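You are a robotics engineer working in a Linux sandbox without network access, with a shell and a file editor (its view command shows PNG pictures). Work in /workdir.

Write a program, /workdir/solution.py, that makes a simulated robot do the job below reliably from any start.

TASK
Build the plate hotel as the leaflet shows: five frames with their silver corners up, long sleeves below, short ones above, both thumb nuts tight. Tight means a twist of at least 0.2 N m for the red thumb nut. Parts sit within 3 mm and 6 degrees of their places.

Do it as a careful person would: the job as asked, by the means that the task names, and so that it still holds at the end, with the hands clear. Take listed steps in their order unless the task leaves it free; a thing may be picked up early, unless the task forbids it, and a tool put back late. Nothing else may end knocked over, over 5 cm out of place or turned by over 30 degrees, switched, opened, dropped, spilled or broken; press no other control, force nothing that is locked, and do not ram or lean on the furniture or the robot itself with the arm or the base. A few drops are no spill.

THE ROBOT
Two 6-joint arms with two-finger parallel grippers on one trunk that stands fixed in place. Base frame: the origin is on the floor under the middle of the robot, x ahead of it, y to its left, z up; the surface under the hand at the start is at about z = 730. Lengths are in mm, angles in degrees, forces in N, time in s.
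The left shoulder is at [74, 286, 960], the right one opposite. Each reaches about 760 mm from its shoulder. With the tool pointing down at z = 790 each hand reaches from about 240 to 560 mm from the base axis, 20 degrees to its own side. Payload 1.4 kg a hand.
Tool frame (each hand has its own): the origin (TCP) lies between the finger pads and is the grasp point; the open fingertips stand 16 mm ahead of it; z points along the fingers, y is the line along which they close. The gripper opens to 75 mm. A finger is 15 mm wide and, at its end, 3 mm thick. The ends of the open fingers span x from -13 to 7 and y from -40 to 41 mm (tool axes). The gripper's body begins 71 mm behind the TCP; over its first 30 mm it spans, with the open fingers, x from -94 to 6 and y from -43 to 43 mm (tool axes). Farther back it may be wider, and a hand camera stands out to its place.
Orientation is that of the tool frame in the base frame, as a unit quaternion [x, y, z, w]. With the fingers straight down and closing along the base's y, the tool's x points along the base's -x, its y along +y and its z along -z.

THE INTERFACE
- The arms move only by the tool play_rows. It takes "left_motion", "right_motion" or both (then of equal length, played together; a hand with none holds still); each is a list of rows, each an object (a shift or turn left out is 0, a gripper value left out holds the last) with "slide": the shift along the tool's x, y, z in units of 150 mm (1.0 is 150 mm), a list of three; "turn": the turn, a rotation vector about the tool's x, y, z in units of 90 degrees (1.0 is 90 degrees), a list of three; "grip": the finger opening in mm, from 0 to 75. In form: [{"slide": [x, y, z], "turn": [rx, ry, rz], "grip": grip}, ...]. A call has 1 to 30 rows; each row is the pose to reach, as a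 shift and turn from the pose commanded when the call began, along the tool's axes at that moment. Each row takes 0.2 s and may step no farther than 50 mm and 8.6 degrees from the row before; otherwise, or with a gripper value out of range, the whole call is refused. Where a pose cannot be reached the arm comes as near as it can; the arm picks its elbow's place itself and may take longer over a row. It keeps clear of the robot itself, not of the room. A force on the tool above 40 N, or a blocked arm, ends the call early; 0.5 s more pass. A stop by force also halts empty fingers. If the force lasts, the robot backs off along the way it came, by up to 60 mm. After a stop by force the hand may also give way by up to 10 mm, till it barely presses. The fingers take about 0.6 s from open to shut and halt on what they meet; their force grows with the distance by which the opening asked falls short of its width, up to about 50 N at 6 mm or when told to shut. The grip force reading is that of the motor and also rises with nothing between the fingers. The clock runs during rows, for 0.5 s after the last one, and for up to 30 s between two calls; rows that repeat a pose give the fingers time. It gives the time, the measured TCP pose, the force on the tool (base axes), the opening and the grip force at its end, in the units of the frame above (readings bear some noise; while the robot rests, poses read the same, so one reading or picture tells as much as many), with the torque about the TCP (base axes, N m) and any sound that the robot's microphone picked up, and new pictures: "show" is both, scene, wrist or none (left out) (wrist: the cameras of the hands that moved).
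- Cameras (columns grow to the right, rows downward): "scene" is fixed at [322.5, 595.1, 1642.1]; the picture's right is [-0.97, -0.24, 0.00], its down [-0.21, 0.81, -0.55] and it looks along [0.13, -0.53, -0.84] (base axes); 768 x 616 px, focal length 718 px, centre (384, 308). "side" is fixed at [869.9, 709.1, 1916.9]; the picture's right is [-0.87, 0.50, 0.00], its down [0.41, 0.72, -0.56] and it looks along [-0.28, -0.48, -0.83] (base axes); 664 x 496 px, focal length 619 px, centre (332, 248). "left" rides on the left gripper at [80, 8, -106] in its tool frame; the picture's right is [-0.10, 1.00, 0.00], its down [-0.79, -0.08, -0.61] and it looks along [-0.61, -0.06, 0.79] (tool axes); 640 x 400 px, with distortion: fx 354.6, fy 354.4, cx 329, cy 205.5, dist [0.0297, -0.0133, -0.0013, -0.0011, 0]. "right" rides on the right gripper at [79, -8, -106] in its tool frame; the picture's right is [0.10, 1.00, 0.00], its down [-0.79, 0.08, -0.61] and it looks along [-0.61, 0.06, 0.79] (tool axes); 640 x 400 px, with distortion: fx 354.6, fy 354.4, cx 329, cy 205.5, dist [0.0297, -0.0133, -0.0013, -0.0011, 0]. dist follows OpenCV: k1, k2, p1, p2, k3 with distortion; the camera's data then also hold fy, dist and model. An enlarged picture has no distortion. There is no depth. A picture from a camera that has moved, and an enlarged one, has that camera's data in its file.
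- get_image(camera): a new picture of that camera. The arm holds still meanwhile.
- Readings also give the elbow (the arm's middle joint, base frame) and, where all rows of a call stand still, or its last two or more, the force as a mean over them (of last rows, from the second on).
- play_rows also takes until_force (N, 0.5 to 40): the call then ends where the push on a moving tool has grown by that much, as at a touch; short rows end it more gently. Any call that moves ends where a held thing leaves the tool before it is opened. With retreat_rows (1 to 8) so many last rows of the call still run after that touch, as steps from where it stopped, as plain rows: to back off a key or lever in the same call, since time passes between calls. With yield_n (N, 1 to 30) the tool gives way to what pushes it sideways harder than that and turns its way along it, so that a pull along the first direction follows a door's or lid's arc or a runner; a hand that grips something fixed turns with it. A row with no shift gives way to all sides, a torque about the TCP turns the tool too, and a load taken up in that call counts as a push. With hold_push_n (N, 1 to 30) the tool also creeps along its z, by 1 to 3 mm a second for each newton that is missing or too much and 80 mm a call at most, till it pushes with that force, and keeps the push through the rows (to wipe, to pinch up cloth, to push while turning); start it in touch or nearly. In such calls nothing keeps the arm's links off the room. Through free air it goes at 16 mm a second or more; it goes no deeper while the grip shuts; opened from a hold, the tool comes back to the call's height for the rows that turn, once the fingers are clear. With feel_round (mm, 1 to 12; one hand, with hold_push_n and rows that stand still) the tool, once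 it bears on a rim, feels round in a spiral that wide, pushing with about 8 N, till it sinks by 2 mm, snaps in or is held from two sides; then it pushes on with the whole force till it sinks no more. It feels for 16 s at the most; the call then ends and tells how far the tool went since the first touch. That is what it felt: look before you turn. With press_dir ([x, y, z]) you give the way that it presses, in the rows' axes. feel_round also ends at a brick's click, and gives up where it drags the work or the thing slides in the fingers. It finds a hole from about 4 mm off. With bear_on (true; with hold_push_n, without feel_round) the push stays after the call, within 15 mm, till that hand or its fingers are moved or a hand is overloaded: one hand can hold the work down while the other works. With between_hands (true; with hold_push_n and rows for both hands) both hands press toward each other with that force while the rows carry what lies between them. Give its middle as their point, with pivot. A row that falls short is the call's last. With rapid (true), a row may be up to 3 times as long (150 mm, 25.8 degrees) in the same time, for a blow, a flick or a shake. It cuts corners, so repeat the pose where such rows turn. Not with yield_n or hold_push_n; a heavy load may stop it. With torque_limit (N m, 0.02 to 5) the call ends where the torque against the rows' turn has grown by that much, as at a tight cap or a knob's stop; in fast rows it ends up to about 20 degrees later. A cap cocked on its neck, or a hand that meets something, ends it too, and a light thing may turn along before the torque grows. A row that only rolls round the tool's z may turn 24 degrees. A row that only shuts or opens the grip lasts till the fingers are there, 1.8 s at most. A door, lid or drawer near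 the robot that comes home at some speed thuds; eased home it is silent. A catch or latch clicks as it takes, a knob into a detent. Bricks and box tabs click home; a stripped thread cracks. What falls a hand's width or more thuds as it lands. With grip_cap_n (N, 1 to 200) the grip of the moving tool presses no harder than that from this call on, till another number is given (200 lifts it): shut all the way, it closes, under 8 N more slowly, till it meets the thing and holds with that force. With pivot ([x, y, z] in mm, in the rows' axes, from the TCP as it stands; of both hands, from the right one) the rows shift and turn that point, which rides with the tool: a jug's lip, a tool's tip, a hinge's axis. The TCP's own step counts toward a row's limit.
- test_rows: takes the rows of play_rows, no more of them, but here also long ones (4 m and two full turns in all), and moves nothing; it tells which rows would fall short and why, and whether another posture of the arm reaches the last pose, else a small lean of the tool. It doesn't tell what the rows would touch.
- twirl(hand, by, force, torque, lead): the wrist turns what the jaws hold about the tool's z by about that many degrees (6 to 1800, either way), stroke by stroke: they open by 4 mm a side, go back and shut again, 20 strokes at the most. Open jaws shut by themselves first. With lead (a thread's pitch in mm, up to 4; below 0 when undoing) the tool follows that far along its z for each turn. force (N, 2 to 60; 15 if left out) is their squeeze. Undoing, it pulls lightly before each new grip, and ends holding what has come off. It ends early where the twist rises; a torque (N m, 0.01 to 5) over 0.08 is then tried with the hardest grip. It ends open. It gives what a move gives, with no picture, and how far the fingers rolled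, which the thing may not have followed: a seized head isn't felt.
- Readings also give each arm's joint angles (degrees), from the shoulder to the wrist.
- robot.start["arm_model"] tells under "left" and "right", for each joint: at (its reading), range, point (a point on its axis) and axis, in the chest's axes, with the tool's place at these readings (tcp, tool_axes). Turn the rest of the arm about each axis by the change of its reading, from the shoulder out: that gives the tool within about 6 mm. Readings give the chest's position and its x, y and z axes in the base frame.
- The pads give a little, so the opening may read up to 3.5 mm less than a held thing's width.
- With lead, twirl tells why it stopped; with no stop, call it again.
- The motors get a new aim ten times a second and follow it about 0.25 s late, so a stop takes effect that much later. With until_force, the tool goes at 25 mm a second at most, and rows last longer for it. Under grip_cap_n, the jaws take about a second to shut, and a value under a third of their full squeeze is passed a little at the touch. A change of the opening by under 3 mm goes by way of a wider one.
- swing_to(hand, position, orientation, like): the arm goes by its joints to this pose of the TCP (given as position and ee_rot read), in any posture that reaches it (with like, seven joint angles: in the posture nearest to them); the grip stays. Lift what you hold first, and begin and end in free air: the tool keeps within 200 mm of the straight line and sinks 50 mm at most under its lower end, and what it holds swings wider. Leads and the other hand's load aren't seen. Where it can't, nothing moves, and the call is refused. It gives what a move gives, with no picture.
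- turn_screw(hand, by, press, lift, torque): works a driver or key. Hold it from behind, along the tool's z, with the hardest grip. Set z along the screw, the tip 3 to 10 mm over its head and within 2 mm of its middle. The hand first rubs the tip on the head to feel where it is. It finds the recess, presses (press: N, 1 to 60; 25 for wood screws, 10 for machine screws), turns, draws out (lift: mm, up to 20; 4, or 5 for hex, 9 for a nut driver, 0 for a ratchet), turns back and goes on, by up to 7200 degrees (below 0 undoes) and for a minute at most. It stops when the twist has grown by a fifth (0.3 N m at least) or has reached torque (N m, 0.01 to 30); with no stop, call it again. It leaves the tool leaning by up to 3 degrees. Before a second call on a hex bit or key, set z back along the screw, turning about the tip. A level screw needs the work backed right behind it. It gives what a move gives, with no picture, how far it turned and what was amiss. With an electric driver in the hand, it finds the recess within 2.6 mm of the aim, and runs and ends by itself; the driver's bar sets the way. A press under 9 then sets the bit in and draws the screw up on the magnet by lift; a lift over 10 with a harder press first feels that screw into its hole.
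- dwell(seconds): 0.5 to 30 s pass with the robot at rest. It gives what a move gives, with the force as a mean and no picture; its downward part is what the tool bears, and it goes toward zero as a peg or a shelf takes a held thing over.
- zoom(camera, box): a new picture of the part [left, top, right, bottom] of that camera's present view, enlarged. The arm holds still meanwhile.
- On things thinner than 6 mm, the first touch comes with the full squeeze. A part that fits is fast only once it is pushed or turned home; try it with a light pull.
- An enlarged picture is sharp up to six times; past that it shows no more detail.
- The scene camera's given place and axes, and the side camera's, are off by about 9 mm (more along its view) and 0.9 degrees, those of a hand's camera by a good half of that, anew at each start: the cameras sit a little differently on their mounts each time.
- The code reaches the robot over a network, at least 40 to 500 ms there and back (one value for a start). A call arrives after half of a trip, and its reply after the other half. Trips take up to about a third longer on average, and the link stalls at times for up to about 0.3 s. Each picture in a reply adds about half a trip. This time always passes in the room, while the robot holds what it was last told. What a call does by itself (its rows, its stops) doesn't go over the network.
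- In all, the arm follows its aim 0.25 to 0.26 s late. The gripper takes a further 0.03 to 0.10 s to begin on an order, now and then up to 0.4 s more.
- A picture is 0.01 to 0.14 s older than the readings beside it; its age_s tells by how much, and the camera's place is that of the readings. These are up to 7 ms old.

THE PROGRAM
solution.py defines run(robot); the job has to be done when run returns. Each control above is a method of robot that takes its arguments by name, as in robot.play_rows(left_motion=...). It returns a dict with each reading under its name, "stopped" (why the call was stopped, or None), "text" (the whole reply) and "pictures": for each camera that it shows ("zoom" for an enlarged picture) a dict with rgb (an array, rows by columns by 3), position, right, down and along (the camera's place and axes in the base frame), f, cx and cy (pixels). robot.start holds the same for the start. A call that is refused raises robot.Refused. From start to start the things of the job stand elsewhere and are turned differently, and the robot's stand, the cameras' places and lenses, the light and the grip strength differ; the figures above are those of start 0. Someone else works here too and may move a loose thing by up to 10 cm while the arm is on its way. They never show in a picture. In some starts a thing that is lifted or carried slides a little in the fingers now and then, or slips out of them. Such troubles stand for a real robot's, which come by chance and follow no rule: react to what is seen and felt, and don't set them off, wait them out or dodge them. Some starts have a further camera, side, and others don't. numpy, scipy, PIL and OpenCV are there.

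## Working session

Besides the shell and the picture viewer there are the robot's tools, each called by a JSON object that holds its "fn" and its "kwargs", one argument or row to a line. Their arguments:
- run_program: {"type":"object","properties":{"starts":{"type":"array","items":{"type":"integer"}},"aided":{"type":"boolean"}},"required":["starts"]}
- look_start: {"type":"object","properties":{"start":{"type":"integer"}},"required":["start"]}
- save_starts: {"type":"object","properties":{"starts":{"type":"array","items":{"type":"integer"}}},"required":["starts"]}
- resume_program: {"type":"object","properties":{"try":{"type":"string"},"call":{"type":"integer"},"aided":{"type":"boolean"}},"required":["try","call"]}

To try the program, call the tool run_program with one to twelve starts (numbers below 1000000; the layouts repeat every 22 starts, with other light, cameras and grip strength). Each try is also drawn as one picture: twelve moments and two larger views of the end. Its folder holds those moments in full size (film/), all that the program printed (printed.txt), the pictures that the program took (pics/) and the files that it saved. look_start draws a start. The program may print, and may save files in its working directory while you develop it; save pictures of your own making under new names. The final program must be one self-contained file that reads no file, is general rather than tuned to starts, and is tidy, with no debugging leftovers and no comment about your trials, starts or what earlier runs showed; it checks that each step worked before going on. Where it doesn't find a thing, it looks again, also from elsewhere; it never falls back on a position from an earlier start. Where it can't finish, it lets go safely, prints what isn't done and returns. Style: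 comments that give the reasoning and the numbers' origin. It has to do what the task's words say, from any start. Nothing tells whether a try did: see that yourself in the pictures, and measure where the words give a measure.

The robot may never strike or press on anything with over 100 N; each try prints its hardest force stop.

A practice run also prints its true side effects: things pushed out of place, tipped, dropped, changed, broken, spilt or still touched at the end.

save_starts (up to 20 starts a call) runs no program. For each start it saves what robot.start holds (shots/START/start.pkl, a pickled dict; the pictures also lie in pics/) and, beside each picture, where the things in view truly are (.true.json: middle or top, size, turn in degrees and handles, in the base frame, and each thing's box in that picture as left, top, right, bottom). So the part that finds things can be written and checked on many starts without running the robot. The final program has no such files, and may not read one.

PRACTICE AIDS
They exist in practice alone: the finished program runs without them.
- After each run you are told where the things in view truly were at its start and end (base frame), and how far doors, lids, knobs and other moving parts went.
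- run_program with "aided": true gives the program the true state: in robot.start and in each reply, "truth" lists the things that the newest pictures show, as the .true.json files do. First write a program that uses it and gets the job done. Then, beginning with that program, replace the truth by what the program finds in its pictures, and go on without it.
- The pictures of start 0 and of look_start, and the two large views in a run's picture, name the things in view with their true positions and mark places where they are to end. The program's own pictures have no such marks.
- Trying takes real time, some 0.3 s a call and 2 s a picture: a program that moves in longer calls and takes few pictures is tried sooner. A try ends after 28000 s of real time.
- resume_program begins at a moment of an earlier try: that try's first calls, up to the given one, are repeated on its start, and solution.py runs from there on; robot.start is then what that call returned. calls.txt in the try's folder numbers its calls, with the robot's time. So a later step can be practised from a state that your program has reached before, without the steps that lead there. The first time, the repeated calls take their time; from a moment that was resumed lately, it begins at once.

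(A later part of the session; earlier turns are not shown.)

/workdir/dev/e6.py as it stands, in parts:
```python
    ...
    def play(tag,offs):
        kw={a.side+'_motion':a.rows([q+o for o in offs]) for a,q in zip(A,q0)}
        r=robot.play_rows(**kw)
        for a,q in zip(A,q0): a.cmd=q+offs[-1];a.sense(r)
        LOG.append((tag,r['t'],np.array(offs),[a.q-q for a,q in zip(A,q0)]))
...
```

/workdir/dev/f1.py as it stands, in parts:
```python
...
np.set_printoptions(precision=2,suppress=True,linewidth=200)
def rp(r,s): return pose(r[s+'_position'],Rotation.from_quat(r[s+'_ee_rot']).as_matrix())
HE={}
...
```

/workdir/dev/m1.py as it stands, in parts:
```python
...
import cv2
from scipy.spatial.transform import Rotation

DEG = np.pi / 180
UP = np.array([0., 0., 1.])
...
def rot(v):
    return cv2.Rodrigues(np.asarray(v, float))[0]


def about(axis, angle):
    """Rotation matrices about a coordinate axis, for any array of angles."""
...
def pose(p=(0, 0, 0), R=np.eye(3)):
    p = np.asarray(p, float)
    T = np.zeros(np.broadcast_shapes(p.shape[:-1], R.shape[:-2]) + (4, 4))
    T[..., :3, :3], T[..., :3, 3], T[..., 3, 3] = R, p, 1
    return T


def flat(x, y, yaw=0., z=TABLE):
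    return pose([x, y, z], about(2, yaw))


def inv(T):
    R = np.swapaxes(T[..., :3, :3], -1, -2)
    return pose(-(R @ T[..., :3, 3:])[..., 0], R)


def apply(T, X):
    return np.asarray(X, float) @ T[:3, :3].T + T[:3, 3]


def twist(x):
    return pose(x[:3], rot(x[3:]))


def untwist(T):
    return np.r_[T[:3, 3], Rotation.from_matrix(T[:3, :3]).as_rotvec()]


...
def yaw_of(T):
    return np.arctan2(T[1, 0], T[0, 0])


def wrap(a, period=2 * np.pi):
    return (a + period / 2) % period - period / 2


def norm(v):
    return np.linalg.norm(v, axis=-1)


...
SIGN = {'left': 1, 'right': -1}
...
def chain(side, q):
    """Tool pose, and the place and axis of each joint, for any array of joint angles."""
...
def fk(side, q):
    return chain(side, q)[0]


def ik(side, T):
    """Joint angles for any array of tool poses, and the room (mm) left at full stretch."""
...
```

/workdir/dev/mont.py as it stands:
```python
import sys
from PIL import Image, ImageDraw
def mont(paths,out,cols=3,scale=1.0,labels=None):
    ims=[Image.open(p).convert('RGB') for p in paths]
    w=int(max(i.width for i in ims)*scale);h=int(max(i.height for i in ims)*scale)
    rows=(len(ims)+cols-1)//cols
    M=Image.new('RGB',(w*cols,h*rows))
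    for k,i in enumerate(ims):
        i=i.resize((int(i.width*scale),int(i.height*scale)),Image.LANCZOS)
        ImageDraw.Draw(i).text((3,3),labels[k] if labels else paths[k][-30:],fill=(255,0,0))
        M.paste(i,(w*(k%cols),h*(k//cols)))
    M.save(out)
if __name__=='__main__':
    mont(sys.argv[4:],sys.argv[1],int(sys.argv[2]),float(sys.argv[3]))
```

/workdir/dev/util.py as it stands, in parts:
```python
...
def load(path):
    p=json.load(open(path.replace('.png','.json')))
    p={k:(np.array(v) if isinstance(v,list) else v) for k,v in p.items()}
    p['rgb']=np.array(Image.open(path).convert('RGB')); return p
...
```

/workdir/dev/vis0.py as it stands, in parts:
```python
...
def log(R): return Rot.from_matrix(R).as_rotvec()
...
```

```bash
cd /workdir
cat > dev/m3.py <<'EOF'


# ---------------------------------------------------------------- shapes

def corners(x0, x1, y0, y1, z0, z1):
    return np.array([(x, y, z) for x in (x0, x1) for y in (y0, y1) for z in (z0, z1)], float)


def prism(radius, z0, z1, x=0.):
    a = np.arange(10) * np.pi / 5
    return np.array([(x + radius * np.cos(b), radius * np.sin(b), z) for b in a for z in (z0, z1)])


def contour(X, A, B, eye):
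    """Which edge points, between faces of normals A and B, lie on the outline seen from the eye.

    Gives them with their tangents, turned so that the outside is to the same hand for all."""
    ray = X - eye
    a, b = (A * ray).sum(1), (B * ray).sum(1)
    along = np.cross(A, B) * np.sign(a)[:, None]
    top = (A[:, 2] > .9) & (a < 0) | (B[:, 2] > .9) & (b < 0)
    return a * b < 0, along, top


class Slab:
    """A black part made of boxes.  The `trim` boxes are bright: they hide outline but have none."""
    channel = 'dark'

    def __init__(self, boxes, trim, margin):
        self.boxes = np.sort(np.reshape(boxes + trim, (-1, 3, 2)), 2)
        self.hulls = [corners(*b) for b in boxes + trim]
        self.trim = np.arange(len(self.boxes)) >= len(boxes)
        edges = []
        for box in self.boxes[~self.trim]:
            for k in range(3):
                i, j = (k + 1) % 3, (k + 2) % 3
                if np.ptp(box[k]) < 15:
                    continue
                for t in np.linspace(box[k, 0] + margin, box[k, 1] - margin, int(np.ptp(box[k]) / 4)):
                    for a, b in np.ndindex(2, 2):
                        e = np.zeros((3, 3))
                        e[0, [k, i, j]], e[1, i], e[2, j] = (t, box[i, a], box[j, b]), 2 * a - 1, 2 * b - 1
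                        edges.append(e)
        self.edges = np.transpose(edges, (1, 0, 2))

    def struck(self, eye, X):
        t = (self.boxes - eye[:, None]) / (X - eye + 1e-9)[:, None, :, None]
        return t.min(3).max(2) < t.max(3).min(2)

    def outline(self, eye):
        seen, along, top = contour(*self.edges, eye)
        X, along, top = self.edges[0][seen], along[seen], top[seen]
        out = np.cross(along, X - eye)
        out /= norm(out)[:, None]
        free = ~(self.struck(eye, X + .3 * out) | self.struck(eye, X + 2 * out)
                 | self.struck(eye, X - 1.5 * out) & self.trim).any(1)
        return X[free], along[free], top[free]


class Barrel:
    """A coloured cylinder that stands on its origin."""

    def __init__(self, channel, radius, height):
        self.channel, self.radius, self.height = channel, radius, height
        self.hulls = [prism(radius, 0, height)]
        self.boxes = np.array([[[-radius, radius], [-radius, radius], [0, height]]], float)

    def outline(self, eye):
        ring = about(2, np.arange(36) * 10 * DEG)[:, :, 0]
        X = np.r_[ring * self.radius, ring * self.radius + self.height * UP]
        seen, along, top = contour(X, np.r_[ring, ring], np.repeat([-UP, UP], 36, 0), eye)
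        sides = flanks(eye, 0, self.radius, np.arange(2, self.height - 1, 2.))
        return np.r_[X[seen], sides[0]], np.r_[along[seen], sides[1]], np.r_[top[seen], sides[2]]


def flanks(eye, x, radius, heights):
    """Outline of the side of an upright cylinder at (x, 0)."""
    spread = np.arccos(min(1., radius / np.hypot(eye[0] - x, eye[1])))
    sides = np.repeat([-1, 1], len(heights))
    a = np.arctan2(eye[1], eye[0] - x) + sides * spread
    X = np.c_[x + radius * np.cos(a), radius * np.sin(a), np.tile(heights, 2)]
    return X, -sides[:, None] * UP, sides != 0


class Fingers:
    """The fingers at an opening: their outline in the hand's own camera, in the tool frame."""
    channel = 'dark'
    # Straight stretches of one finger's outline, y counted from its pad.
    LINES = np.array([[(5.1, 3.3, 13), (5.1, 6.8, -6.3)], [(5.1, 8.9, -13.8), (5.4, 23.3, -48.8)],
                      [(-49.7, 2.1, -32.2), (-10.9, -.25, 11.4)], [(-4.3, -.2, 15.7), (1.4, .2, 17)],
                      [(4.2, 1.2, 17.3), (4.5, 1.7, 17.3)]])

    def __init__(self, opening):
        self.opening = opening

    def outline(self, eye):
        X = np.concatenate([np.linspace(a, b, n) for (a, b), n in zip(self.LINES, (10, 16, 16, 4, 2))])
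        along = np.repeat(self.LINES[:, 0] - self.LINES[:, 1], (10, 16, 16, 4, 2), 0)
        X, along = X + [0, self.opening / 2, 0], along / norm(along)[:, None]
        return np.r_[X, X * [1, -1, 1]], np.r_[along, along * [-1, 1, -1]], np.ones(2 * len(X), bool)


def hand_hulls(side, opening):
    """Convex pieces of a hand in its tool frame: fingers, body, wrist, camera stalk, camera."""
    levels = [corners(-9, 6, 0, 3, 17, 17), corners(-31, 6, 0, 7.7, -10, -10),
              corners(-68, 6, 1, 25, -52, -52), corners(-88, 6, 1, 25, -71, -71)]
    finger = [np.r_[a[::2], b[::2]] + [0, opening / 2, 0] for a, b in zip(levels, levels[1:])]
    y = 9 * SIGN[side]
    return finger + [h * [1, -1, 1] for h in finger] + [
        corners(-6, 6, -45, 45, -71, -55), corners(-94, 6, -45, 45, -101, -71), prism(36, -200, -101, -44),
        corners(-10, 85, y - 7, y + 7, -129, -115), corners(75, 108, y - 15, y + 15, -139, -105)]


# Sizes of the kit, in mm.  The holes of a frame and the rods are 84 to either side of the middle.
SPAN, ROD_RADIUS, ROD_TOP, PLATE, FRAME_STEP = 84., 4., 214., 12., 12.
SHAPES = {
    'base': Slab([(-102, 102, -52, 52, 0, PLATE)],
                 [(x - 4, x + 4, -4, 4, PLATE, ROD_TOP) for x in (-SPAN, SPAN)], 8),
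    'frame': Slab([b for s in (-1, 1) for b in ((-68, 68, 31 * s, 47 * s, 6, 12), (52 * s, 68 * s, -47, 47, 6, 12),
                                                (68 * s, 99 * s, -15.5, 15.5, 0, 12))],
                  [b for s in (-1, 1) for u in (-1, 1) for b in ((54 * s, 68 * s, 44 * u, 47 * u, 12, 18),
                                                                 (65 * s, 68 * s, 33 * u, 47 * u, 12, 18))], 3.5),
    'long': Barrel('blue', 9., 40.), 'short': Barrel('yellow', 9., 24.), 'nut': Barrel('red', 13.5, 16.)}


# ---------------------------------------------------------------- pictures

# Mixes of red, green and blue in which the named kind of part is darker than all around it.
MIXES = {'dark': (1 / 3, 1 / 3, 1 / 3), 'blue': (1, 0, -1), 'yellow': (-.5, -.5, 1), 'red': (-1, 1, 0)}


def sample(image, uv):
    """The image at any array of pixel places."""
    shape = uv.shape[:-1]
    flat_uv = np.resize(uv.astype(np.float32), (int(np.prod(shape)) // 1024 + 1, 1024, 2))
    values = cv2.remap(image, flat_uv, None, cv2.INTER_LINEAR, borderMode=cv2.BORDER_REPLICATE)
    return values.reshape((-1,) + image.shape[2:])[:int(np.prod(shape))].reshape(shape + image.shape[2:])


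class View:
    def __init__(self, camera, picture):
        self.camera, self.rgb, self.dist = camera, picture['rgb'], picture.get('dist')
        self.f = np.array([picture['f'], picture.get('fy', picture['f'])])
        self.c = np.array([picture['cx'], picture['cy']]) - .5
        self.size = np.array(self.rgb.shape[1::-1])
        axes = np.array([picture['right'], picture['down'], picture['along']]).T
        self.given = pose(picture['position'], Rotation.from_matrix(axes).as_matrix())
        self.mixes = {}

    def mix(self, channel):
        if channel not in self.mixes:
            self.mixes[channel] = cv2.GaussianBlur(self.rgb.astype(np.float32) @ np.float32(MIXES[channel]), (0, 0), .7)
        return self.mixes[channel]

    def bend(self, u):
        if self.dist is None:
            return u
        k1, k2, p1, p2, _ = self.dist
        x, y = u[..., 0], u[..., 1]
        r = np.minimum(x * x + y * y, 2)
        g = 1 + k1 * r + k2 * r * r
        return np.stack([x * g + 2 * p1 * x * y + p2 * (r + 2 * x * x), y * g + p1 * (r + 2 * y * y) + 2 * p2 * x * y], -1)

    def px(self, X):
        """Pixels of points in the camera's frame."""
        return self.bend(X[..., :2] / np.maximum(X[..., 2:], 5)) * self.f + self.c

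    def ray(self, uv):
        u = (np.asarray(uv, float) - self.c) / self.f
        u = 2 * u - self.bend(u)
        return np.concatenate([u, np.ones(u.shape[:-1] + (1,))], -1)

    def inside(self, uv, border=4):
        return ((uv > border) & (uv < self.size - border)).all(-1)

    def depths(self, hulls, grow=2):
        """Rough depth picture of convex pieces given in the camera's frame."""
        depth = np.full(self.rgb.shape[:2], 1e4, np.float32)
        for hull in sorted((h for h in hulls if h[:, 2].max() > 20), key=lambda h: -h[:, 2].mean()):
            outline = cv2.convexHull(np.clip(self.px(hull), -3e4, 3e4).round().astype(np.int32))
            cv2.fillConvexPoly(depth, outline, float(hull[:, 2].min()))
        return cv2.erode(depth, np.ones((2 * grow + 1,) * 2, np.uint8))


class Trace:
    """The visible outline of a shape at pose T in the camera's frame, and how it moves with T."""

    def __init__(self, view, shape, T, depth):
        X, along, top = shape.outline(inv(T)[:3, 3])
        Y = apply(T, X)
        uv = view.px(Y)
        keep = view.inside(uv) & (Y[:, 2] > 20)
        self.share = keep.mean() if len(keep) else 0.
        keep[keep] = depth[tuple(uv[keep].round().astype(int).T[::-1])] > Y[keep, 2]
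        self.share *= keep.sum() / max(1, self.share * len(keep))
        self.X, self.uv, self.top = X[keep], uv[keep], top[keep]
        d = view.px(apply(T, self.X + .2 * along[keep])) - self.uv
        self.normal = d[:, ::-1] * [1, -1] / (norm(d)[:, None] + 1e-9)
        steps = np.array([.1] * 3 + [1e-3] * 3)
        self.flow = np.stack([(view.px(apply(T @ twist(e), self.X)) - self.uv) / e.sum() for e in np.diag(steps)], -1)
        self.J = np.einsum('nk,nkj->nj', self.normal, self.flow)


def rough_fit(view, shape, trace, S):
    """Grid search along the three ways in which the outline is least sure; S is the pose's covariance."""
    L = np.linalg.cholesky(S)
    pick = np.linspace(0, len(trace.X) - 1, min(len(trace.X), 90)).astype(int)
    flow = trace.flow[pick] @ L
    power, modes = np.linalg.eigh(np.einsum('nki,nkj->ij', flow, flow) / len(pick))
    sigma, modes = np.sqrt(power[-3:]), modes[:, -3:]
    if sigma[-1] < 1.5:
        return np.zeros(6), 4.
    step = max(2., sigma[-1] / 6)
    grid = np.stack(np.meshgrid(*[np.arange(-n, n + 1) * step / s for s, n in zip(sigma, (3.2 * sigma // step))]), -1)
    grid = grid.reshape(-1, 3)
    grid = grid[norm(grid) < 3.3]
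    image = view.mix(shape.channel)
    image = np.log(image + 30) if shape.channel == 'dark' else image / 60
    slope = np.dstack(np.gradient(cv2.GaussianBlur(image, (0, 0), .8 * step))[::-1]) * step
    found = sample(slope, trace.uv[pick] + np.einsum('nkj,gj->gnk', flow @ modes, grid))
    score = np.clip((found * trace.normal[pick]).sum(-1), -.1, .2).mean(1) - .001 * norm(grid) ** 2
    return L @ modes @ grid[score.argmax()], 2.5 * step


def edge_offsets(view, shape, trace, reach, lying):
    """How far outward of each outline point the picture's edge lies, and its strength."""
    s = np.arange(-reach - 1, reach + 1.01, .5)
    level = sample(view.mix(shape.channel), trace.uv[:, None] + s[:, None] * trace.normal[:, None])
    slope = level[:, 2:] - level[:, :-2]
    if shape.channel == 'dark':
        # Where a part meets the table its shadow smears the edge outward; the relative slope is truer.
        slope = np.where((trace.top | (not lying))[:, None], slope, slope * 80 / (10 + level[:, 1:-1]))
        merit = slope / (30 + level[:, :-2])
    else:
        merit = slope
    i = (merit * np.exp(-.5 * (s[1:-1] / (reach + 1)) ** 2))[:, 1:-1].argmax(1) + 1
    row = np.arange(len(i))
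    for _ in range(2):
        i = np.clip(i + (slope[row, i + 1] > slope[row, i]) - (slope[row, i - 1] > slope[row, i]), 1, len(s) - 4)
    a, b, c = slope[row, i - 1], slope[row, i], slope[row, i + 1]
    return s[1:-1][i] + .5 * np.clip(.5 * (a - c) / np.minimum(a - 2 * b + c, -1e-3), -1, 1), b


class Fit:
    """A shape fitted to a picture's edges, from pose T with covariance S.

    It holds the pose found, the information H and pull g that the edges alone give about it,
    and the share of the outline that met an edge."""

    def __init__(self, view, shape, T, S, depth, lying):
        self.good, self.count, self.share = 0., 0, 0.
        trace = Trace(view, shape, T, depth)
        if len(trace.X) < 8:
            return
        jump, reach = rough_fit(view, shape, trace, S)
        self.T, bloom = T @ twist(jump), 0.
        # The last unknown is by how many pixels blur and glare shift all edges outward.
        prior = np.diag([0.] * 6 + [1 / .3 ** 2])
        prior[:6, :6] = np.linalg.inv(S)
        grain = .5 + view.f[0] / view.px(self.T[:3, 3]).size / norm(self.T[:3, 3]) * .15
        for reach in np.geomspace(reach, 2.5 * grain + 1, 5):
            trace = Trace(view, shape, self.T, depth)
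            if len(trace.X) < 8:
                return
            offset, strength = edge_offsets(view, shape, trace, reach, lying)
            J, step = np.c_[trace.J, np.ones(len(offset))], np.zeros(7)
            trust = (strength > 4) * np.where(trace.top | (not lying), 1, .15) / grain ** 2
            away = np.r_[untwist(inv(T) @ self.T), bloom]
            for width in (.4, .25, .18):
                miss = offset - bloom - J @ step
                w = trust / (1 + (miss / (reach * width)) ** 2)
                H = J.T @ (w[:, None] * J)
                step = np.linalg.solve(H + prior, J.T @ (w * (offset - bloom)) - prior @ away)
            miss = offset - bloom - J @ step
            self.T, bloom = self.T @ twist(step[:6]), bloom + step[6]
        self.H = H[:6, :6] - np.outer(H[6, :6], H[6, :6]) / (H[6, 6] + prior[6, 6])
        self.g = J[:, :6].T @ (w * miss)
        self.met = (strength > 4) & (abs(miss) < 1.6 * grain)
        self.good, self.count, self.share, self.trace = self.met.mean(), self.met.sum(), trace.share, trace


# ---------------------------------------------------------------- what is where

class Part:
    """A thing of the kit.  Its pose is `rest` with the filter's twist, in the hand that holds it or else in the room."""

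    def __init__(self, kind, rest):
        self.kind, self.shape, self.rest, self.hand = kind, SHAPES[kind], rest, None


class Belief:
    """One Kalman filter over the errors of arms and cameras and the poses of all parts."""

    def __init__(self, arms):
        self.arms, self.parts, self.slots = arms, [], {}
        self.x, self.P = np.zeros(0), np.zeros((0, 0))
        self.mounts, self.postures = {side: [] for side in SIGN}, {}
        for camera in ('scene', 'side'):
            self.renew(camera, [7, 7, 15] + [.7 * DEG] * 3)
        for side in SIGN:
            self.renew(side, [3.5, 3.5, 7] + [.5 * DEG] * 3)
            self.renew((side, 'zero'), [1.5 * DEG] * 6)
            self.renew((side, 'sag'), [.15 * DEG, .25 * DEG, .4 * DEG])
            self.renew((side, 'lash'), [.12 * DEG] * 6)
            self.renew((side, 'stray'), STRAY)

    def renew(self, key, sigma):
        """Start a block of the state afresh, at zero with these standard deviations."""
        if key not in self.slots:
            self.slots[key] = np.arange(len(sigma)) + len(self.x)
            self.x, self.P = np.pad(self.x, (0, len(sigma))), np.pad(self.P, (0, len(sigma)))
        i = self.slots[key]
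        self.x[i], self.P[i], self.P[:, i] = 0, 0, 0
        self.P[i, i] = np.square(sigma)

    def loosen(self, part, sigma):
        i = self.slots[part]
        self.P[i, i] += np.square(sigma)

    def put(self, part, T, sigma, hand=None):
        part.rest, part.hand = T if hand is None else inv(self.hand(hand)) @ T, hand
        self.renew(part, sigma)
        if part not in self.parts:
            self.parts.append(part)

    def follow(self, side):
        """Let what the arm model misses fade as the posture changes."""
        q, i = self.arms[side].q, self.slots[side, 'stray']
        keep = np.exp(-norm(q - self.postures.get(side, q)) / (30 * DEG))
        self.postures[side] = q
        self.x[i] *= keep
        self.P[i] *= keep
        self.P[:, i] *= keep
        self.P[i, i] += (1 - keep ** 2) * STRAY ** 2

    def slack(self, side, q, x=None):
        """True joint angles less the read ones."""
        x = self.x if x is None else x
        zero, sag, lash, stray = (x[self.slots[side, k]] for k in ('zero', 'sag', 'lash', 'stray'))
        arm = self.arms[side]
        return zero + stray + (LASH + lash) * arm.way + np.r_[0, SAG + sag, 0, 0] * arm.torques(q)

    def hand(self, side, x=None):
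        q = self.arms[side].q
        return fk(side, q + self.slack(side, q, x))

    def mount(self, side, x=None):
        """A hand's camera in its tool frame."""
        given = pose(np.mean(self.mounts[side], 0)[:3], rot(np.mean(self.mounts[side], 0)[3:]))
        return given @ twist((self.x if x is None else x)[self.slots[side]])

    def eye(self, view, x=None):
        if view.camera in SIGN:
            return self.hand(view.camera, x) @ self.mount(view.camera, x)
        return view.given @ twist((self.x if x is None else x)[self.slots[view.camera]])

    def where(self, part, x=None):
        T = part.rest @ twist((self.x if x is None else x)[self.slots[part]])
        return T if part.hand is None else self.hand(part.hand, x) @ T

    def hulls(self, but=None):
        """Convex pieces of all that may hide a part."""
        out = [apply(T, h) for p in self.parts if p is not but for T in [self.where(p)] for h in p.shape.hulls]
        for side, arm in self.arms.items():
            T, joints = self.hand(side), chain(side, arm.q)[1]
            out += [apply(T, h) for h in hand_hulls(side, arm.opening)]
            out += [np.concatenate([p + corners(*[-38, 38] * 3) for p in joints[i:i + 2]]) for i in (1, 2, 3)]
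        return out

    def linear(self, relation, about_, keys, x):
        """A pose that depends on the state, as a twist from `about_`, and its Jacobian."""
        back = inv(about_)
        value, J = untwist(back @ relation(x)), np.zeros((6, len(x)))
        for i in np.concatenate([self.slots[k] for k in keys]):
            y = x.copy()
            y[i] += 1e-4
            J[:, i] = (untwist(back @ relation(y)) - value) / 1e-4
        return value, J

    def measure(self, view, shape, relation, keys, depth, lying=False, least=.55):
        """Fit a shape whose pose in the camera is relation(state); a good fit updates the state."""
        T = relation(self.x)
        J = self.linear(relation, T, keys, self.x)[1]
        fit = Fit(view, shape, T, J @ self.P @ J.T + np.diag(FLOOR ** 2), depth, lying)
        if fit.good < least or fit.count < 12:
            return None
        # Neighbouring edge points err alike, so they count for less, and no fit beats the floor.
        damp = np.linalg.inv(np.eye(6) + fit.H / 4 * FLOOR ** 2) / 4
        H, g, x = damp @ fit.H, damp @ fit.g, self.x
        for _ in range(2):
            value, J = self.linear(relation, fit.T, keys, x)
            gain = self.P @ J.T @ np.linalg.inv(np.eye(6) + H @ J @ self.P @ J.T)
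            x = self.x + gain @ (g - H @ (value - J @ (x - self.x)))
        self.x, self.P = x, self.P - gain @ H @ J @ self.P
        self.P = (self.P + self.P.T) / 2
        return fit

    def see(self, view, part, shape=None, least=.55):
        """Measure a part in a picture."""
        keys = {view.camera, part}
        for side in {view.camera, part.hand} & set(SIGN):
            self.follow(side)
            if view.camera != part.hand:
                keys |= {(side, k) for k in ('zero', 'sag', 'lash', 'stray')}
        back = inv(self.eye(view))
        if not view.inside(view.px(apply(back @ self.where(part), np.concatenate(part.shape.hulls))), -30).any():
            return None
        depth = view.depths([apply(back, h) for h in self.hulls(part)])
        return self.measure(view, shape or part.shape, lambda x: inv(self.eye(view, x)) @ self.where(part, x),
                            keys, depth, part.hand is None and shape is None, least)

    def see_fingers(self, view):
        side = view.camera
        return self.measure(view, Fingers(self.arms[side].opening), lambda x: inv(self.mount(side, x)), [side],
                            view.depths([]), least=.6)


FLOOR = np.array([.12] * 3 + [.06 * DEG] * 3)
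STRAY = np.array([.08, .08, .1, .12, .12, .12]) * DEG
LASH = np.array([-.12, 0, 0, 0, 0, 0]) * DEG
SAG = np.zeros(3)
EOF
python3 dev/a6.py 2>&1 | grep -A1 lash
```

```text
4 +lash cost 114 tcp rms [0.74 0.83 0.49] rot rms [0.1  0.18 0.14] 
     [-0.64 -0.48  0.53 -0.68 -1.58  1.42  5.14 -3.33 -8.85 -0.43  0.47  0.07 -0.    0.04 -0.05  0.42  0.95  0.1  -0.16 -0.04 -0.02 -0.05 -0.03 -0.04]
4 +glash cost 113 tcp rms [0.74 0.83 0.5 ] rot rms [0.1  0.17 0.14] 
     [-0.63 -0.45  0.5  -0.56 -1.58  1.42  5.14 -3.41 -8.87 -0.44  0.47  0.07 -0.    0.04 -0.05  0.42  0.15  0.08 -0.16 -0.04 -0.02 -0.05 -0.03 -0.03  0.   -0.    0.   -0.09  0.11  0.63]
--
26 +lash cost 114 tcp rms [0.88 0.95 0.45] rot rms [0.12 0.18 0.15] 
     [ -0.64  -0.68   1.    -0.67  -1.49   1.68  -3.09  -0.68 -11.78  -0.77   0.16   0.21   0.     0.04  -0.14   0.65   0.98   0.11  -0.16  -0.05  -0.03  -0.02  -0.04  -0.06]
26 +glash cost 111 tcp rms [0.87 0.95 0.45] rot rms [0.12 0.18 0.14] 
     [ -0.64  -0.68   0.97  -0.59  -1.49   1.67  -3.1   -0.76 -11.72  -0.79   0.16   0.21   0.     0.04  -0.14   0.65   0.02   0.08  -0.16  -0.05  -0.03  -0.02  -0.04  -0.05   0.    -0.01   0.01  -0.04
--
20 +lash cost 118 tcp rms [1.14 0.88 0.61] rot rms [0.14 0.14 0.11] 
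     [-0.28  0.99 -0.67  1.3  -0.2   1.06 -1.43  4.49  0.85 -0.48  0.17  0.18  0.   -0.   -0.09  0.52 -0.22  0.01 -0.17 -0.08 -0.03 -0.03 -0.04 -0.05]
20 +glash cost 118 tcp rms [1.14 0.88 0.61] rot rms [0.14 0.14 0.11] 
     [-0.28  0.98 -0.66  1.29 -0.2   1.06 -1.43  4.49  0.85 -0.48  0.17  0.18 -0.   -0.   -0.09  0.52 -0.22  0.   -0.17 -0.08 -0.03 -0.03 -0.04 -0.05  0.    0.01 -0.01  0.02  0.    0.02]
```

```bash
cd /workdir; cat > dev/m2.py <<'EOF'


# The joints act like springs behind dry friction: each rests FRICTION short of its command,
# and a load bends it by torque / STIFFNESS (N m per rad).
FRICTION = np.array([.27, 1.05, .75, .68, .58, .58]) * DEG
STIFFNESS = np.array([25., 25., 25., 4., 4., 4.])
# The link trails its motor by this play.
LASH = np.array([.16, .03, .03, .03, .04, .04]) * DEG


class Arm:
    """One arm's readings and command.  Knowing the command lets each joint be led past its friction."""

    def __init__(self, side, reply):
        self.side, self.way, self.bias = side, np.zeros(6), np.zeros(6)
        self.load = (0., np.zeros(3))
        self.read(reply)
        self.command = self.q

    def read(self, reply):
        side = self.side
        self.read_pose = pose(reply[side + '_position'], Rotation.from_quat(reply[side + '_ee_rot']).as_matrix())
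        self.q, self.opening = ik(side, self.read_pose)[0], reply[side + '_opening']

    def torques(self, q, own=True):
        """Gravity's torque on each joint (N m), from the load and from rough masses of the links."""
        T, places, axes = chain(self.side, q)
        masses = [(self.load[0], apply(T, self.load[1]), 6)]
        if own:
            masses += [(m, places[i:i + 2].mean(0), i + 1) for i, m in ((1, 1.2), (2, 1.), (3, .45), (4, .4))]
            masses += [(.65, apply(T, [-40, 0, -85]), 6)]
        return sum(-.00981 * m * (np.cross(c - places, UP) * axes).sum(1) * (np.arange(6) < n) for m, c, n in masses)

    def lead(self, q):
        """The command, less q, at which no joint is pulled either way."""
        return self.bias - self.torques(q, own=False) / STIFFNESS

    def lag(self):
        return self.command - self.q - self.lead(self.q)

    def commands(self, path):
        """Commands that take the joints along a path; a joint that needn't move keeps its own."""
        at, out = self.q, []
        self.moved = np.zeros(6, bool)
        for q in path:
            go = abs(q - at) > np.where(np.sign(q - at) == self.way, .03, .2) * DEG
            self.way, at, self.moved = np.where(go, np.sign(q - at), self.way), np.where(go, q, at), self.moved | go
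            out.append(at + self.lead(q) + np.where(self.moved, self.way * FRICTION, self.lag()))
        return out


def rows_for(side, start, commands, grip):
    first = inv(fk(side, start))
    rows = [untwist(first @ fk(side, c)) for c in commands]
    return [dict(slide=(d[:3] / 150).tolist(), turn=(d[3:] / (90 * DEG)).tolist(), **grip) for d in rows]


def subdivided(tracks, starts, stride):
    """Add commands to tracks of equal length till no row steps farther than allowed."""
    out = {side: [starts[side]] for side in tracks}
    for step in zip(*tracks.values()):
        gaps = [untwist(inv(fk(side, out[side][-1])) @ fk(side, c)) for side, c in zip(tracks, step)]
        n = int(max(max(norm(d[:3]) / 47, norm(d[3:]) / (8.2 * DEG)) for d in gaps) / stride) + 1
        for side, c in zip(tracks, step):
            out[side] += list(np.linspace(out[side][-1], c, n + 1)[1:])
    return {side: track[1:] for side, track in out.items()}
EOF
cat > dev/m4.py <<'EOF'


class Rig:
    """The robot with what is believed of it: moves to true poses and takes pictures."""

    def __init__(self, robot):
        self.robot = robot
        self.arms = {side: Arm(side, robot.start) for side in SIGN}
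        self.belief = Belief(self.arms)
        self.note(robot.start)

    def note(self, reply):
        self.reply = reply
        for side, arm in self.arms.items():
            arm.read(reply)
        views = {name: View(name, picture) for name, picture in reply['pictures'].items()}
        for side in set(views) & set(SIGN):
            self.belief.mounts[side].append(untwist(inv(self.arms[side].read_pose) @ views[side].given))
        return views

    def swing(self, side, T):
        """Go to a pose as read.  This is the one move after which the command is known for certain."""
        arm, before = self.arms[side], self.arms[side].q
        self.note(self.robot.swing_to(hand=side, position=T[:3, 3].tolist(),
                                      orientation=Rotation.from_matrix(T[:3, :3]).as_quat().tolist()))
        arm.command = ik(side, T)[0]
        arm.way = np.sign(arm.command - before)

    def send(self, tracks, grip=None, **options):
        """Play tracks of joint commands; grip is an opening for all hands that take part."""
        n = max(map(len, tracks.values()))
        tracks = {side: list(t) + [t[-1]] * (n - len(t)) for side, t in tracks.items()}
        tracks = subdivided(tracks, {s: self.arms[s].command for s in tracks}, 3 if options.get('rapid') else 1)
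        grip = {} if grip is None else {'grip': float(grip)}
        for i in range(0, len(next(iter(tracks.values()))), 30):
            rows = {s + '_motion': rows_for(s, self.arms[s].command, t[i:i + 30], grip) for s, t in tracks.items()}
            self.note(self.robot.play_rows(**rows, **options))
            for side, track in tracks.items():
                self.arms[side].command = track[i:i + 30][-1]
            LOG.append(dict(tag=TAG[0], t=self.reply['t'], stopped=self.reply['stopped'], **{s: dict(q=a.q, cmd=a.command, way=a.way, lead=a.lead(a.q), open=a.opening, F=self.reply[s+'_ft_force'], M=self.reply[s+'_wrist_torque']) for s, a in self.arms.items()}))  # DEV
            if self.reply['stopped']:
                print('STOP', self.reply['stopped'])  # DEV
                return False
        return True

    def follow(self, paths, grip=None, free=True, hold=1, **options):
        """Lead arms along paths of true joint angles.  In free air what is left over teaches the bias."""
        tracks = {}
        for side, path in paths.items():
            arm = self.arms[side]
            path = [q - self.belief.slack(side, q) for q in path]
            tracks[side] = arm.commands(path + path[-1:] * hold)
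        done = self.send(tracks, grip, **options)
        for side in paths if free and done else ():
            arm = self.arms[side]
            miss = (arm.lag() - arm.way * FRICTION) * arm.moved
            arm.bias = arm.bias + np.where(abs(miss) > .6 * DEG, .7, .35) * miss
        return done

    def line(self, side, T, stride=35., start=None):
        """True joint angles along the straight way to T, slowing toward its end."""
        A = self.belief.hand(side) if start is None else start
        d = untwist(inv(A) @ T)
        n = int(max(norm(d[:3]), norm(d[3:]) / DEG * 5.5) / stride + 1.7)
        t = np.arange(1, n + 1) / n
        return list(ik(side, np.array([A @ twist(d * k) for k in np.minimum(1, t * (n + .6) / n - .6 * (t == 1) / n)]))[0])

    def go(self, side, T, stride=35., **options):
        return self.follow({side: self.line(side, T, stride)}, **options)

    def grip(self, side, opening, **options):
        self.send({side: [self.arms[side].command]}, opening, **options)
        return self.arms[side].opening

    def trim(self, side, goal, points, tolerance, tries=4, weights=(1, 1, .4)):
        """Bring points of the tool to where they lie at the goal pose.

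        Turning a joint round costs precision, so the joints that already run the right way do most
        of it, at the price of a slight tilt."""
        arm = self.arms[side]
        for attempt in range(tries + 1):
            T = self.belief.hand(side)
            here = apply(T, points)
            miss = (apply(goal, points) - here) * weights
            if norm(miss).max() < tolerance or attempt == tries:
                return norm(miss).max()
            places, axes = chain(side, arm.q)[1:]
            A = np.concatenate([(np.cross(axes, p - places) * weights).T for p in here] + [40 * axes.T, 15 * np.eye(6)])
            b = np.r_[miss.ravel(), 40 * T[:3, :3] @ untwist(inv(T) @ goal)[3:], np.zeros(6)]
            risk = (norm(A.T) * .2 * DEG) ** 2
            options = []
            for way in 2. * np.array(list(np.ndindex((2,) * 6))) - 1:
                step, rest = nnls(A * way, b)
                options.append((rest ** 2 + risk @ (way != arm.way), way, step))
            _, way, step = min(options, key=lambda o: o[0])
            way = np.where(step > 0, way, arm.way)
            turned = arm.q + arm.lead(arm.q) + way * (FRICTION + 2 * LASH)
            command = np.where(way == arm.way, arm.command, turned) + way * step
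            arm.way = way
            TAG[0] = 'trim%d %.2f' % (attempt, norm(miss).max())  # DEV
            self.send({side: [command]})

    def look(self, camera):
        view = self.note(self.robot.get_image(camera=camera))[camera]
        if camera in SIGN:
            self.sync(view)
        return view

    def sync(self, view):
        """A hand camera's data tell the arm's pose more finely, and more lately, than the readings."""
        self.arms[view.camera].q = ik(view.camera, view.given @ inv(self.belief.mount(view.camera, 0 * self.belief.x)))[0]

    def zoom(self, view, points, margin):
        """Enlarge the part of a view that shows these points of the room, with a margin in mm."""
        X = apply(inv(self.belief.eye(view)), points)
        uv, pad = view.px(X), margin * view.f[0] / X[:, 2].min()
        half = np.clip(((np.ptp(uv, axis=0) / 2 + pad) / view.size).max(), 1 / 12, .5) * view.size
        middle = np.clip((uv.min(0) + uv.max(0)) / 2, half, view.size - half)
        box = [int(v) for v in np.r_[middle - half, middle + half]]
        near = View(view.camera, self.robot.zoom(camera=view.camera, box=box)['pictures']['zoom'])
        if view.camera in SIGN:
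            self.sync(near)
        return near
EOF
python3 - <<'EOF'
s=open('/workdir/dev/m3.py').read()
s=s.replace("(LASH + lash) * arm.way","(lash - LASH) * arm.way").replace("LASH = np.array([-.12, 0, 0, 0, 0, 0]) * DEG\n","").replace("SAG = np.zeros(3)","SAG = np.array([0, 0, .5]) * DEG").replace("[.12 * DEG] * 6","[.04 * DEG] * 6")
s=s.replace("view.f[0] / view.px(self.T[:3, 3]).size / norm(self.T[:3, 3]) * .15","view.f[0] / norm(self.T[:3, 3]) * .08")
open('/workdir/dev/m3.py','w').write(s)
s=open('/workdir/dev/m1.py').read()
s=s.replace("from scipy.spatial","from scipy.optimize import nnls\nfrom scipy.spatial")
open('/workdir/dev/m1.py','w').write(s)
EOF
cat > dev/dbg.py <<'EOF'

import pickle
np.set_printoptions(precision=2,suppress=True,linewidth=200)
LOG=[];TAG=[''];NPIC=[0]
KIND={'hotel base':'base','plate frame':'frame','long sleeve':'long','short sleeve':'short','red thumb nut':'nut'}
HALFH={'base':107,'frame':9,'long':20,'short':12,'nut':8}
def true_parts(truth): return [(KIND[t['name']],flat(t['centre'][0],t['centre'][1],t['yaw']*DEG,t['centre'][2]-HALFH[KIND[t['name']]]),t) for t in truth]
def draw(B,view,fits=(),name=None,hulls=False):
    im=cv2.resize((255*(view.rgb/255.)**.7).astype(np.uint8),None,fx=2,fy=2,interpolation=cv2.INTER_CUBIC)
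    if hulls:
        for h in B.hulls():
            Y=apply(inv(B.eye(view)),h)
            if Y[:,2].min()>10: cv2.polylines(im,[cv2.convexHull((view.px(Y)*2+.5).round().astype(np.int32))],True,(0,200,255),1)
    for f in fits:
        if f is None: continue
        for u,m in zip(view.px(apply(f.T,f.trace.X)),f.met): cv2.circle(im,tuple(int(v) for v in (u*2+.5)*16),20,(0,255,0) if m else (255,0,0),-1,cv2.LINE_AA,4)
    NPIC[0]+=1;cv2.imwrite('d%03d_%s.jpg'%(NPIC[0],name or view.camera),im[...,::-1])
def against(rig,part,tag=''):
    B=rig.belief;T=B.where(part);c=apply(T,[0,0,HALFH[part.kind]])
    L=[t for k,_,t in true_parts(rig.reply.get('truth') or []) if k==part.kind]
    if not L: print(tag,'no truth');return
    t=min(L,key=lambda t:norm(c-t['centre']))
    print(tag,'t=%.0f'%rig.reply['t'],part.kind,'est',c,'est-true',c-t['centre'],'yaw',round(wrap(yaw_of(T)/DEG-t['yaw'],180),1) if part.kind in('frame','base') else t['yaw'],'tilt %.1f'%(np.arccos(T[2,2])/DEG),t['tilt'])
EOF
cat > dev/t2.py <<'EOF'
# offline check of the filter on saved starts
import sys,pickle,json,time
exec(''.join(open(f'/workdir/dev/{n}.py').read() for n in ('m1','m2','m3','m4','dbg')))
class R: pass
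import os;os.makedirs('/tmp/o',exist_ok=True);os.chdir('/tmp/o')
for S in map(int,sys.argv[1:]):
    r=R();r.start=pickle.load(open(f'/workdir/shots/{S}/start.pkl','rb'));rig=Rig(r);B=rig.belief;V=rig.note(r.start)
    tr=json.load(open(f'/workdir/shots/{S}/pics/000_scene.true.json'));tr=tr if isinstance(tr,list) else tr['things']
    for k,T,t in true_parts(tr): B.put(Part(k,T),T,[2,2,.1,1e-3,1e-3,.02])
    t0=time.time()
    for c in ('scene','left','right'):
        F=[B.see_fingers(V[c])] if c in SIGN else []
        F+=[B.see(V[c],p) for p in sorted(B.parts,key=lambda p:p.kind not in('frame','base'))]
        print(S,c,[f and (int(f.count),round(f.good,2)) for f in F],'%.1f'%(time.time()-t0))
        draw(B,V[c],F,hulls=c=='scene')
    print(np.array([B.x[B.slots[p]][:2] for p in B.parts]).T)
    for s in SIGN: print(s,B.x[B.slots[s]]/([1]*3+[DEG]*3),B.x[B.slots[s,'zero']]/DEG)
EOF
python3 dev/t2.py 9 && cd /tmp/o && python3 /workdir/dev/mont.py /workdir/dev/m1.png 2 .7 d00[123]*
```

```text
9 scene [(128, np.float64(0.91)), (193, np.float64(0.99)), (209, np.float64(1.0)), (40, np.float64(1.0)), (62, np.float64(1.0)), None, (68, np.float64(0.92)), (46, np.float64(0.81)), (71, np.float64(0.96)), (61, np.float64(0.82)), (58, np.float64(1.0)), (45, np.float64(0.78)), (44, np.float64(0.76)), (45, np.float64(0.78)), (38, np.float64(0.76)), (33, np.float64(0.97))] 0.4
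9 left [None, (105, np.float64(0.85)), (93, np.float64(0.8)), (55, np.float64(0.79)), (147, np.float64(0.75)), (138, np.float64(0.88)), (48, np.float64(0.63)), None, (74, np.float64(1.0)), (74, np.float64(1.0)), (74, np.float64(1.0)), (58, np.float64(1.0)), None, None, None, None, None] 1.3
9 right [None, None, None, None, None, None, None, None, None, None, None, None, None, None, None, None, None] 1.7
[[ 0.46 -0.47  0.73  0.64 -0.65  0.16  0.87 -0.67  0.11  0.34  0.83 -0.7  -0.15 -1.14  0.16  0.32]
 [ 1.13  0.89  0.13  0.42  0.41 -0.09  0.89 -0.13  0.23  0.39 -0.09  0.69 -0.15  0.76  0.11  0.36]]
left [ 0.38 -8.34  2.06 -0.27 -0.1  -0.31] [-1.49 -2.02  1.32 -2.95 -0.4  -1.45]
right [0. 0. 0. 0. 0. 0.] [0. 0. 0. 0. 0. 0.]
```

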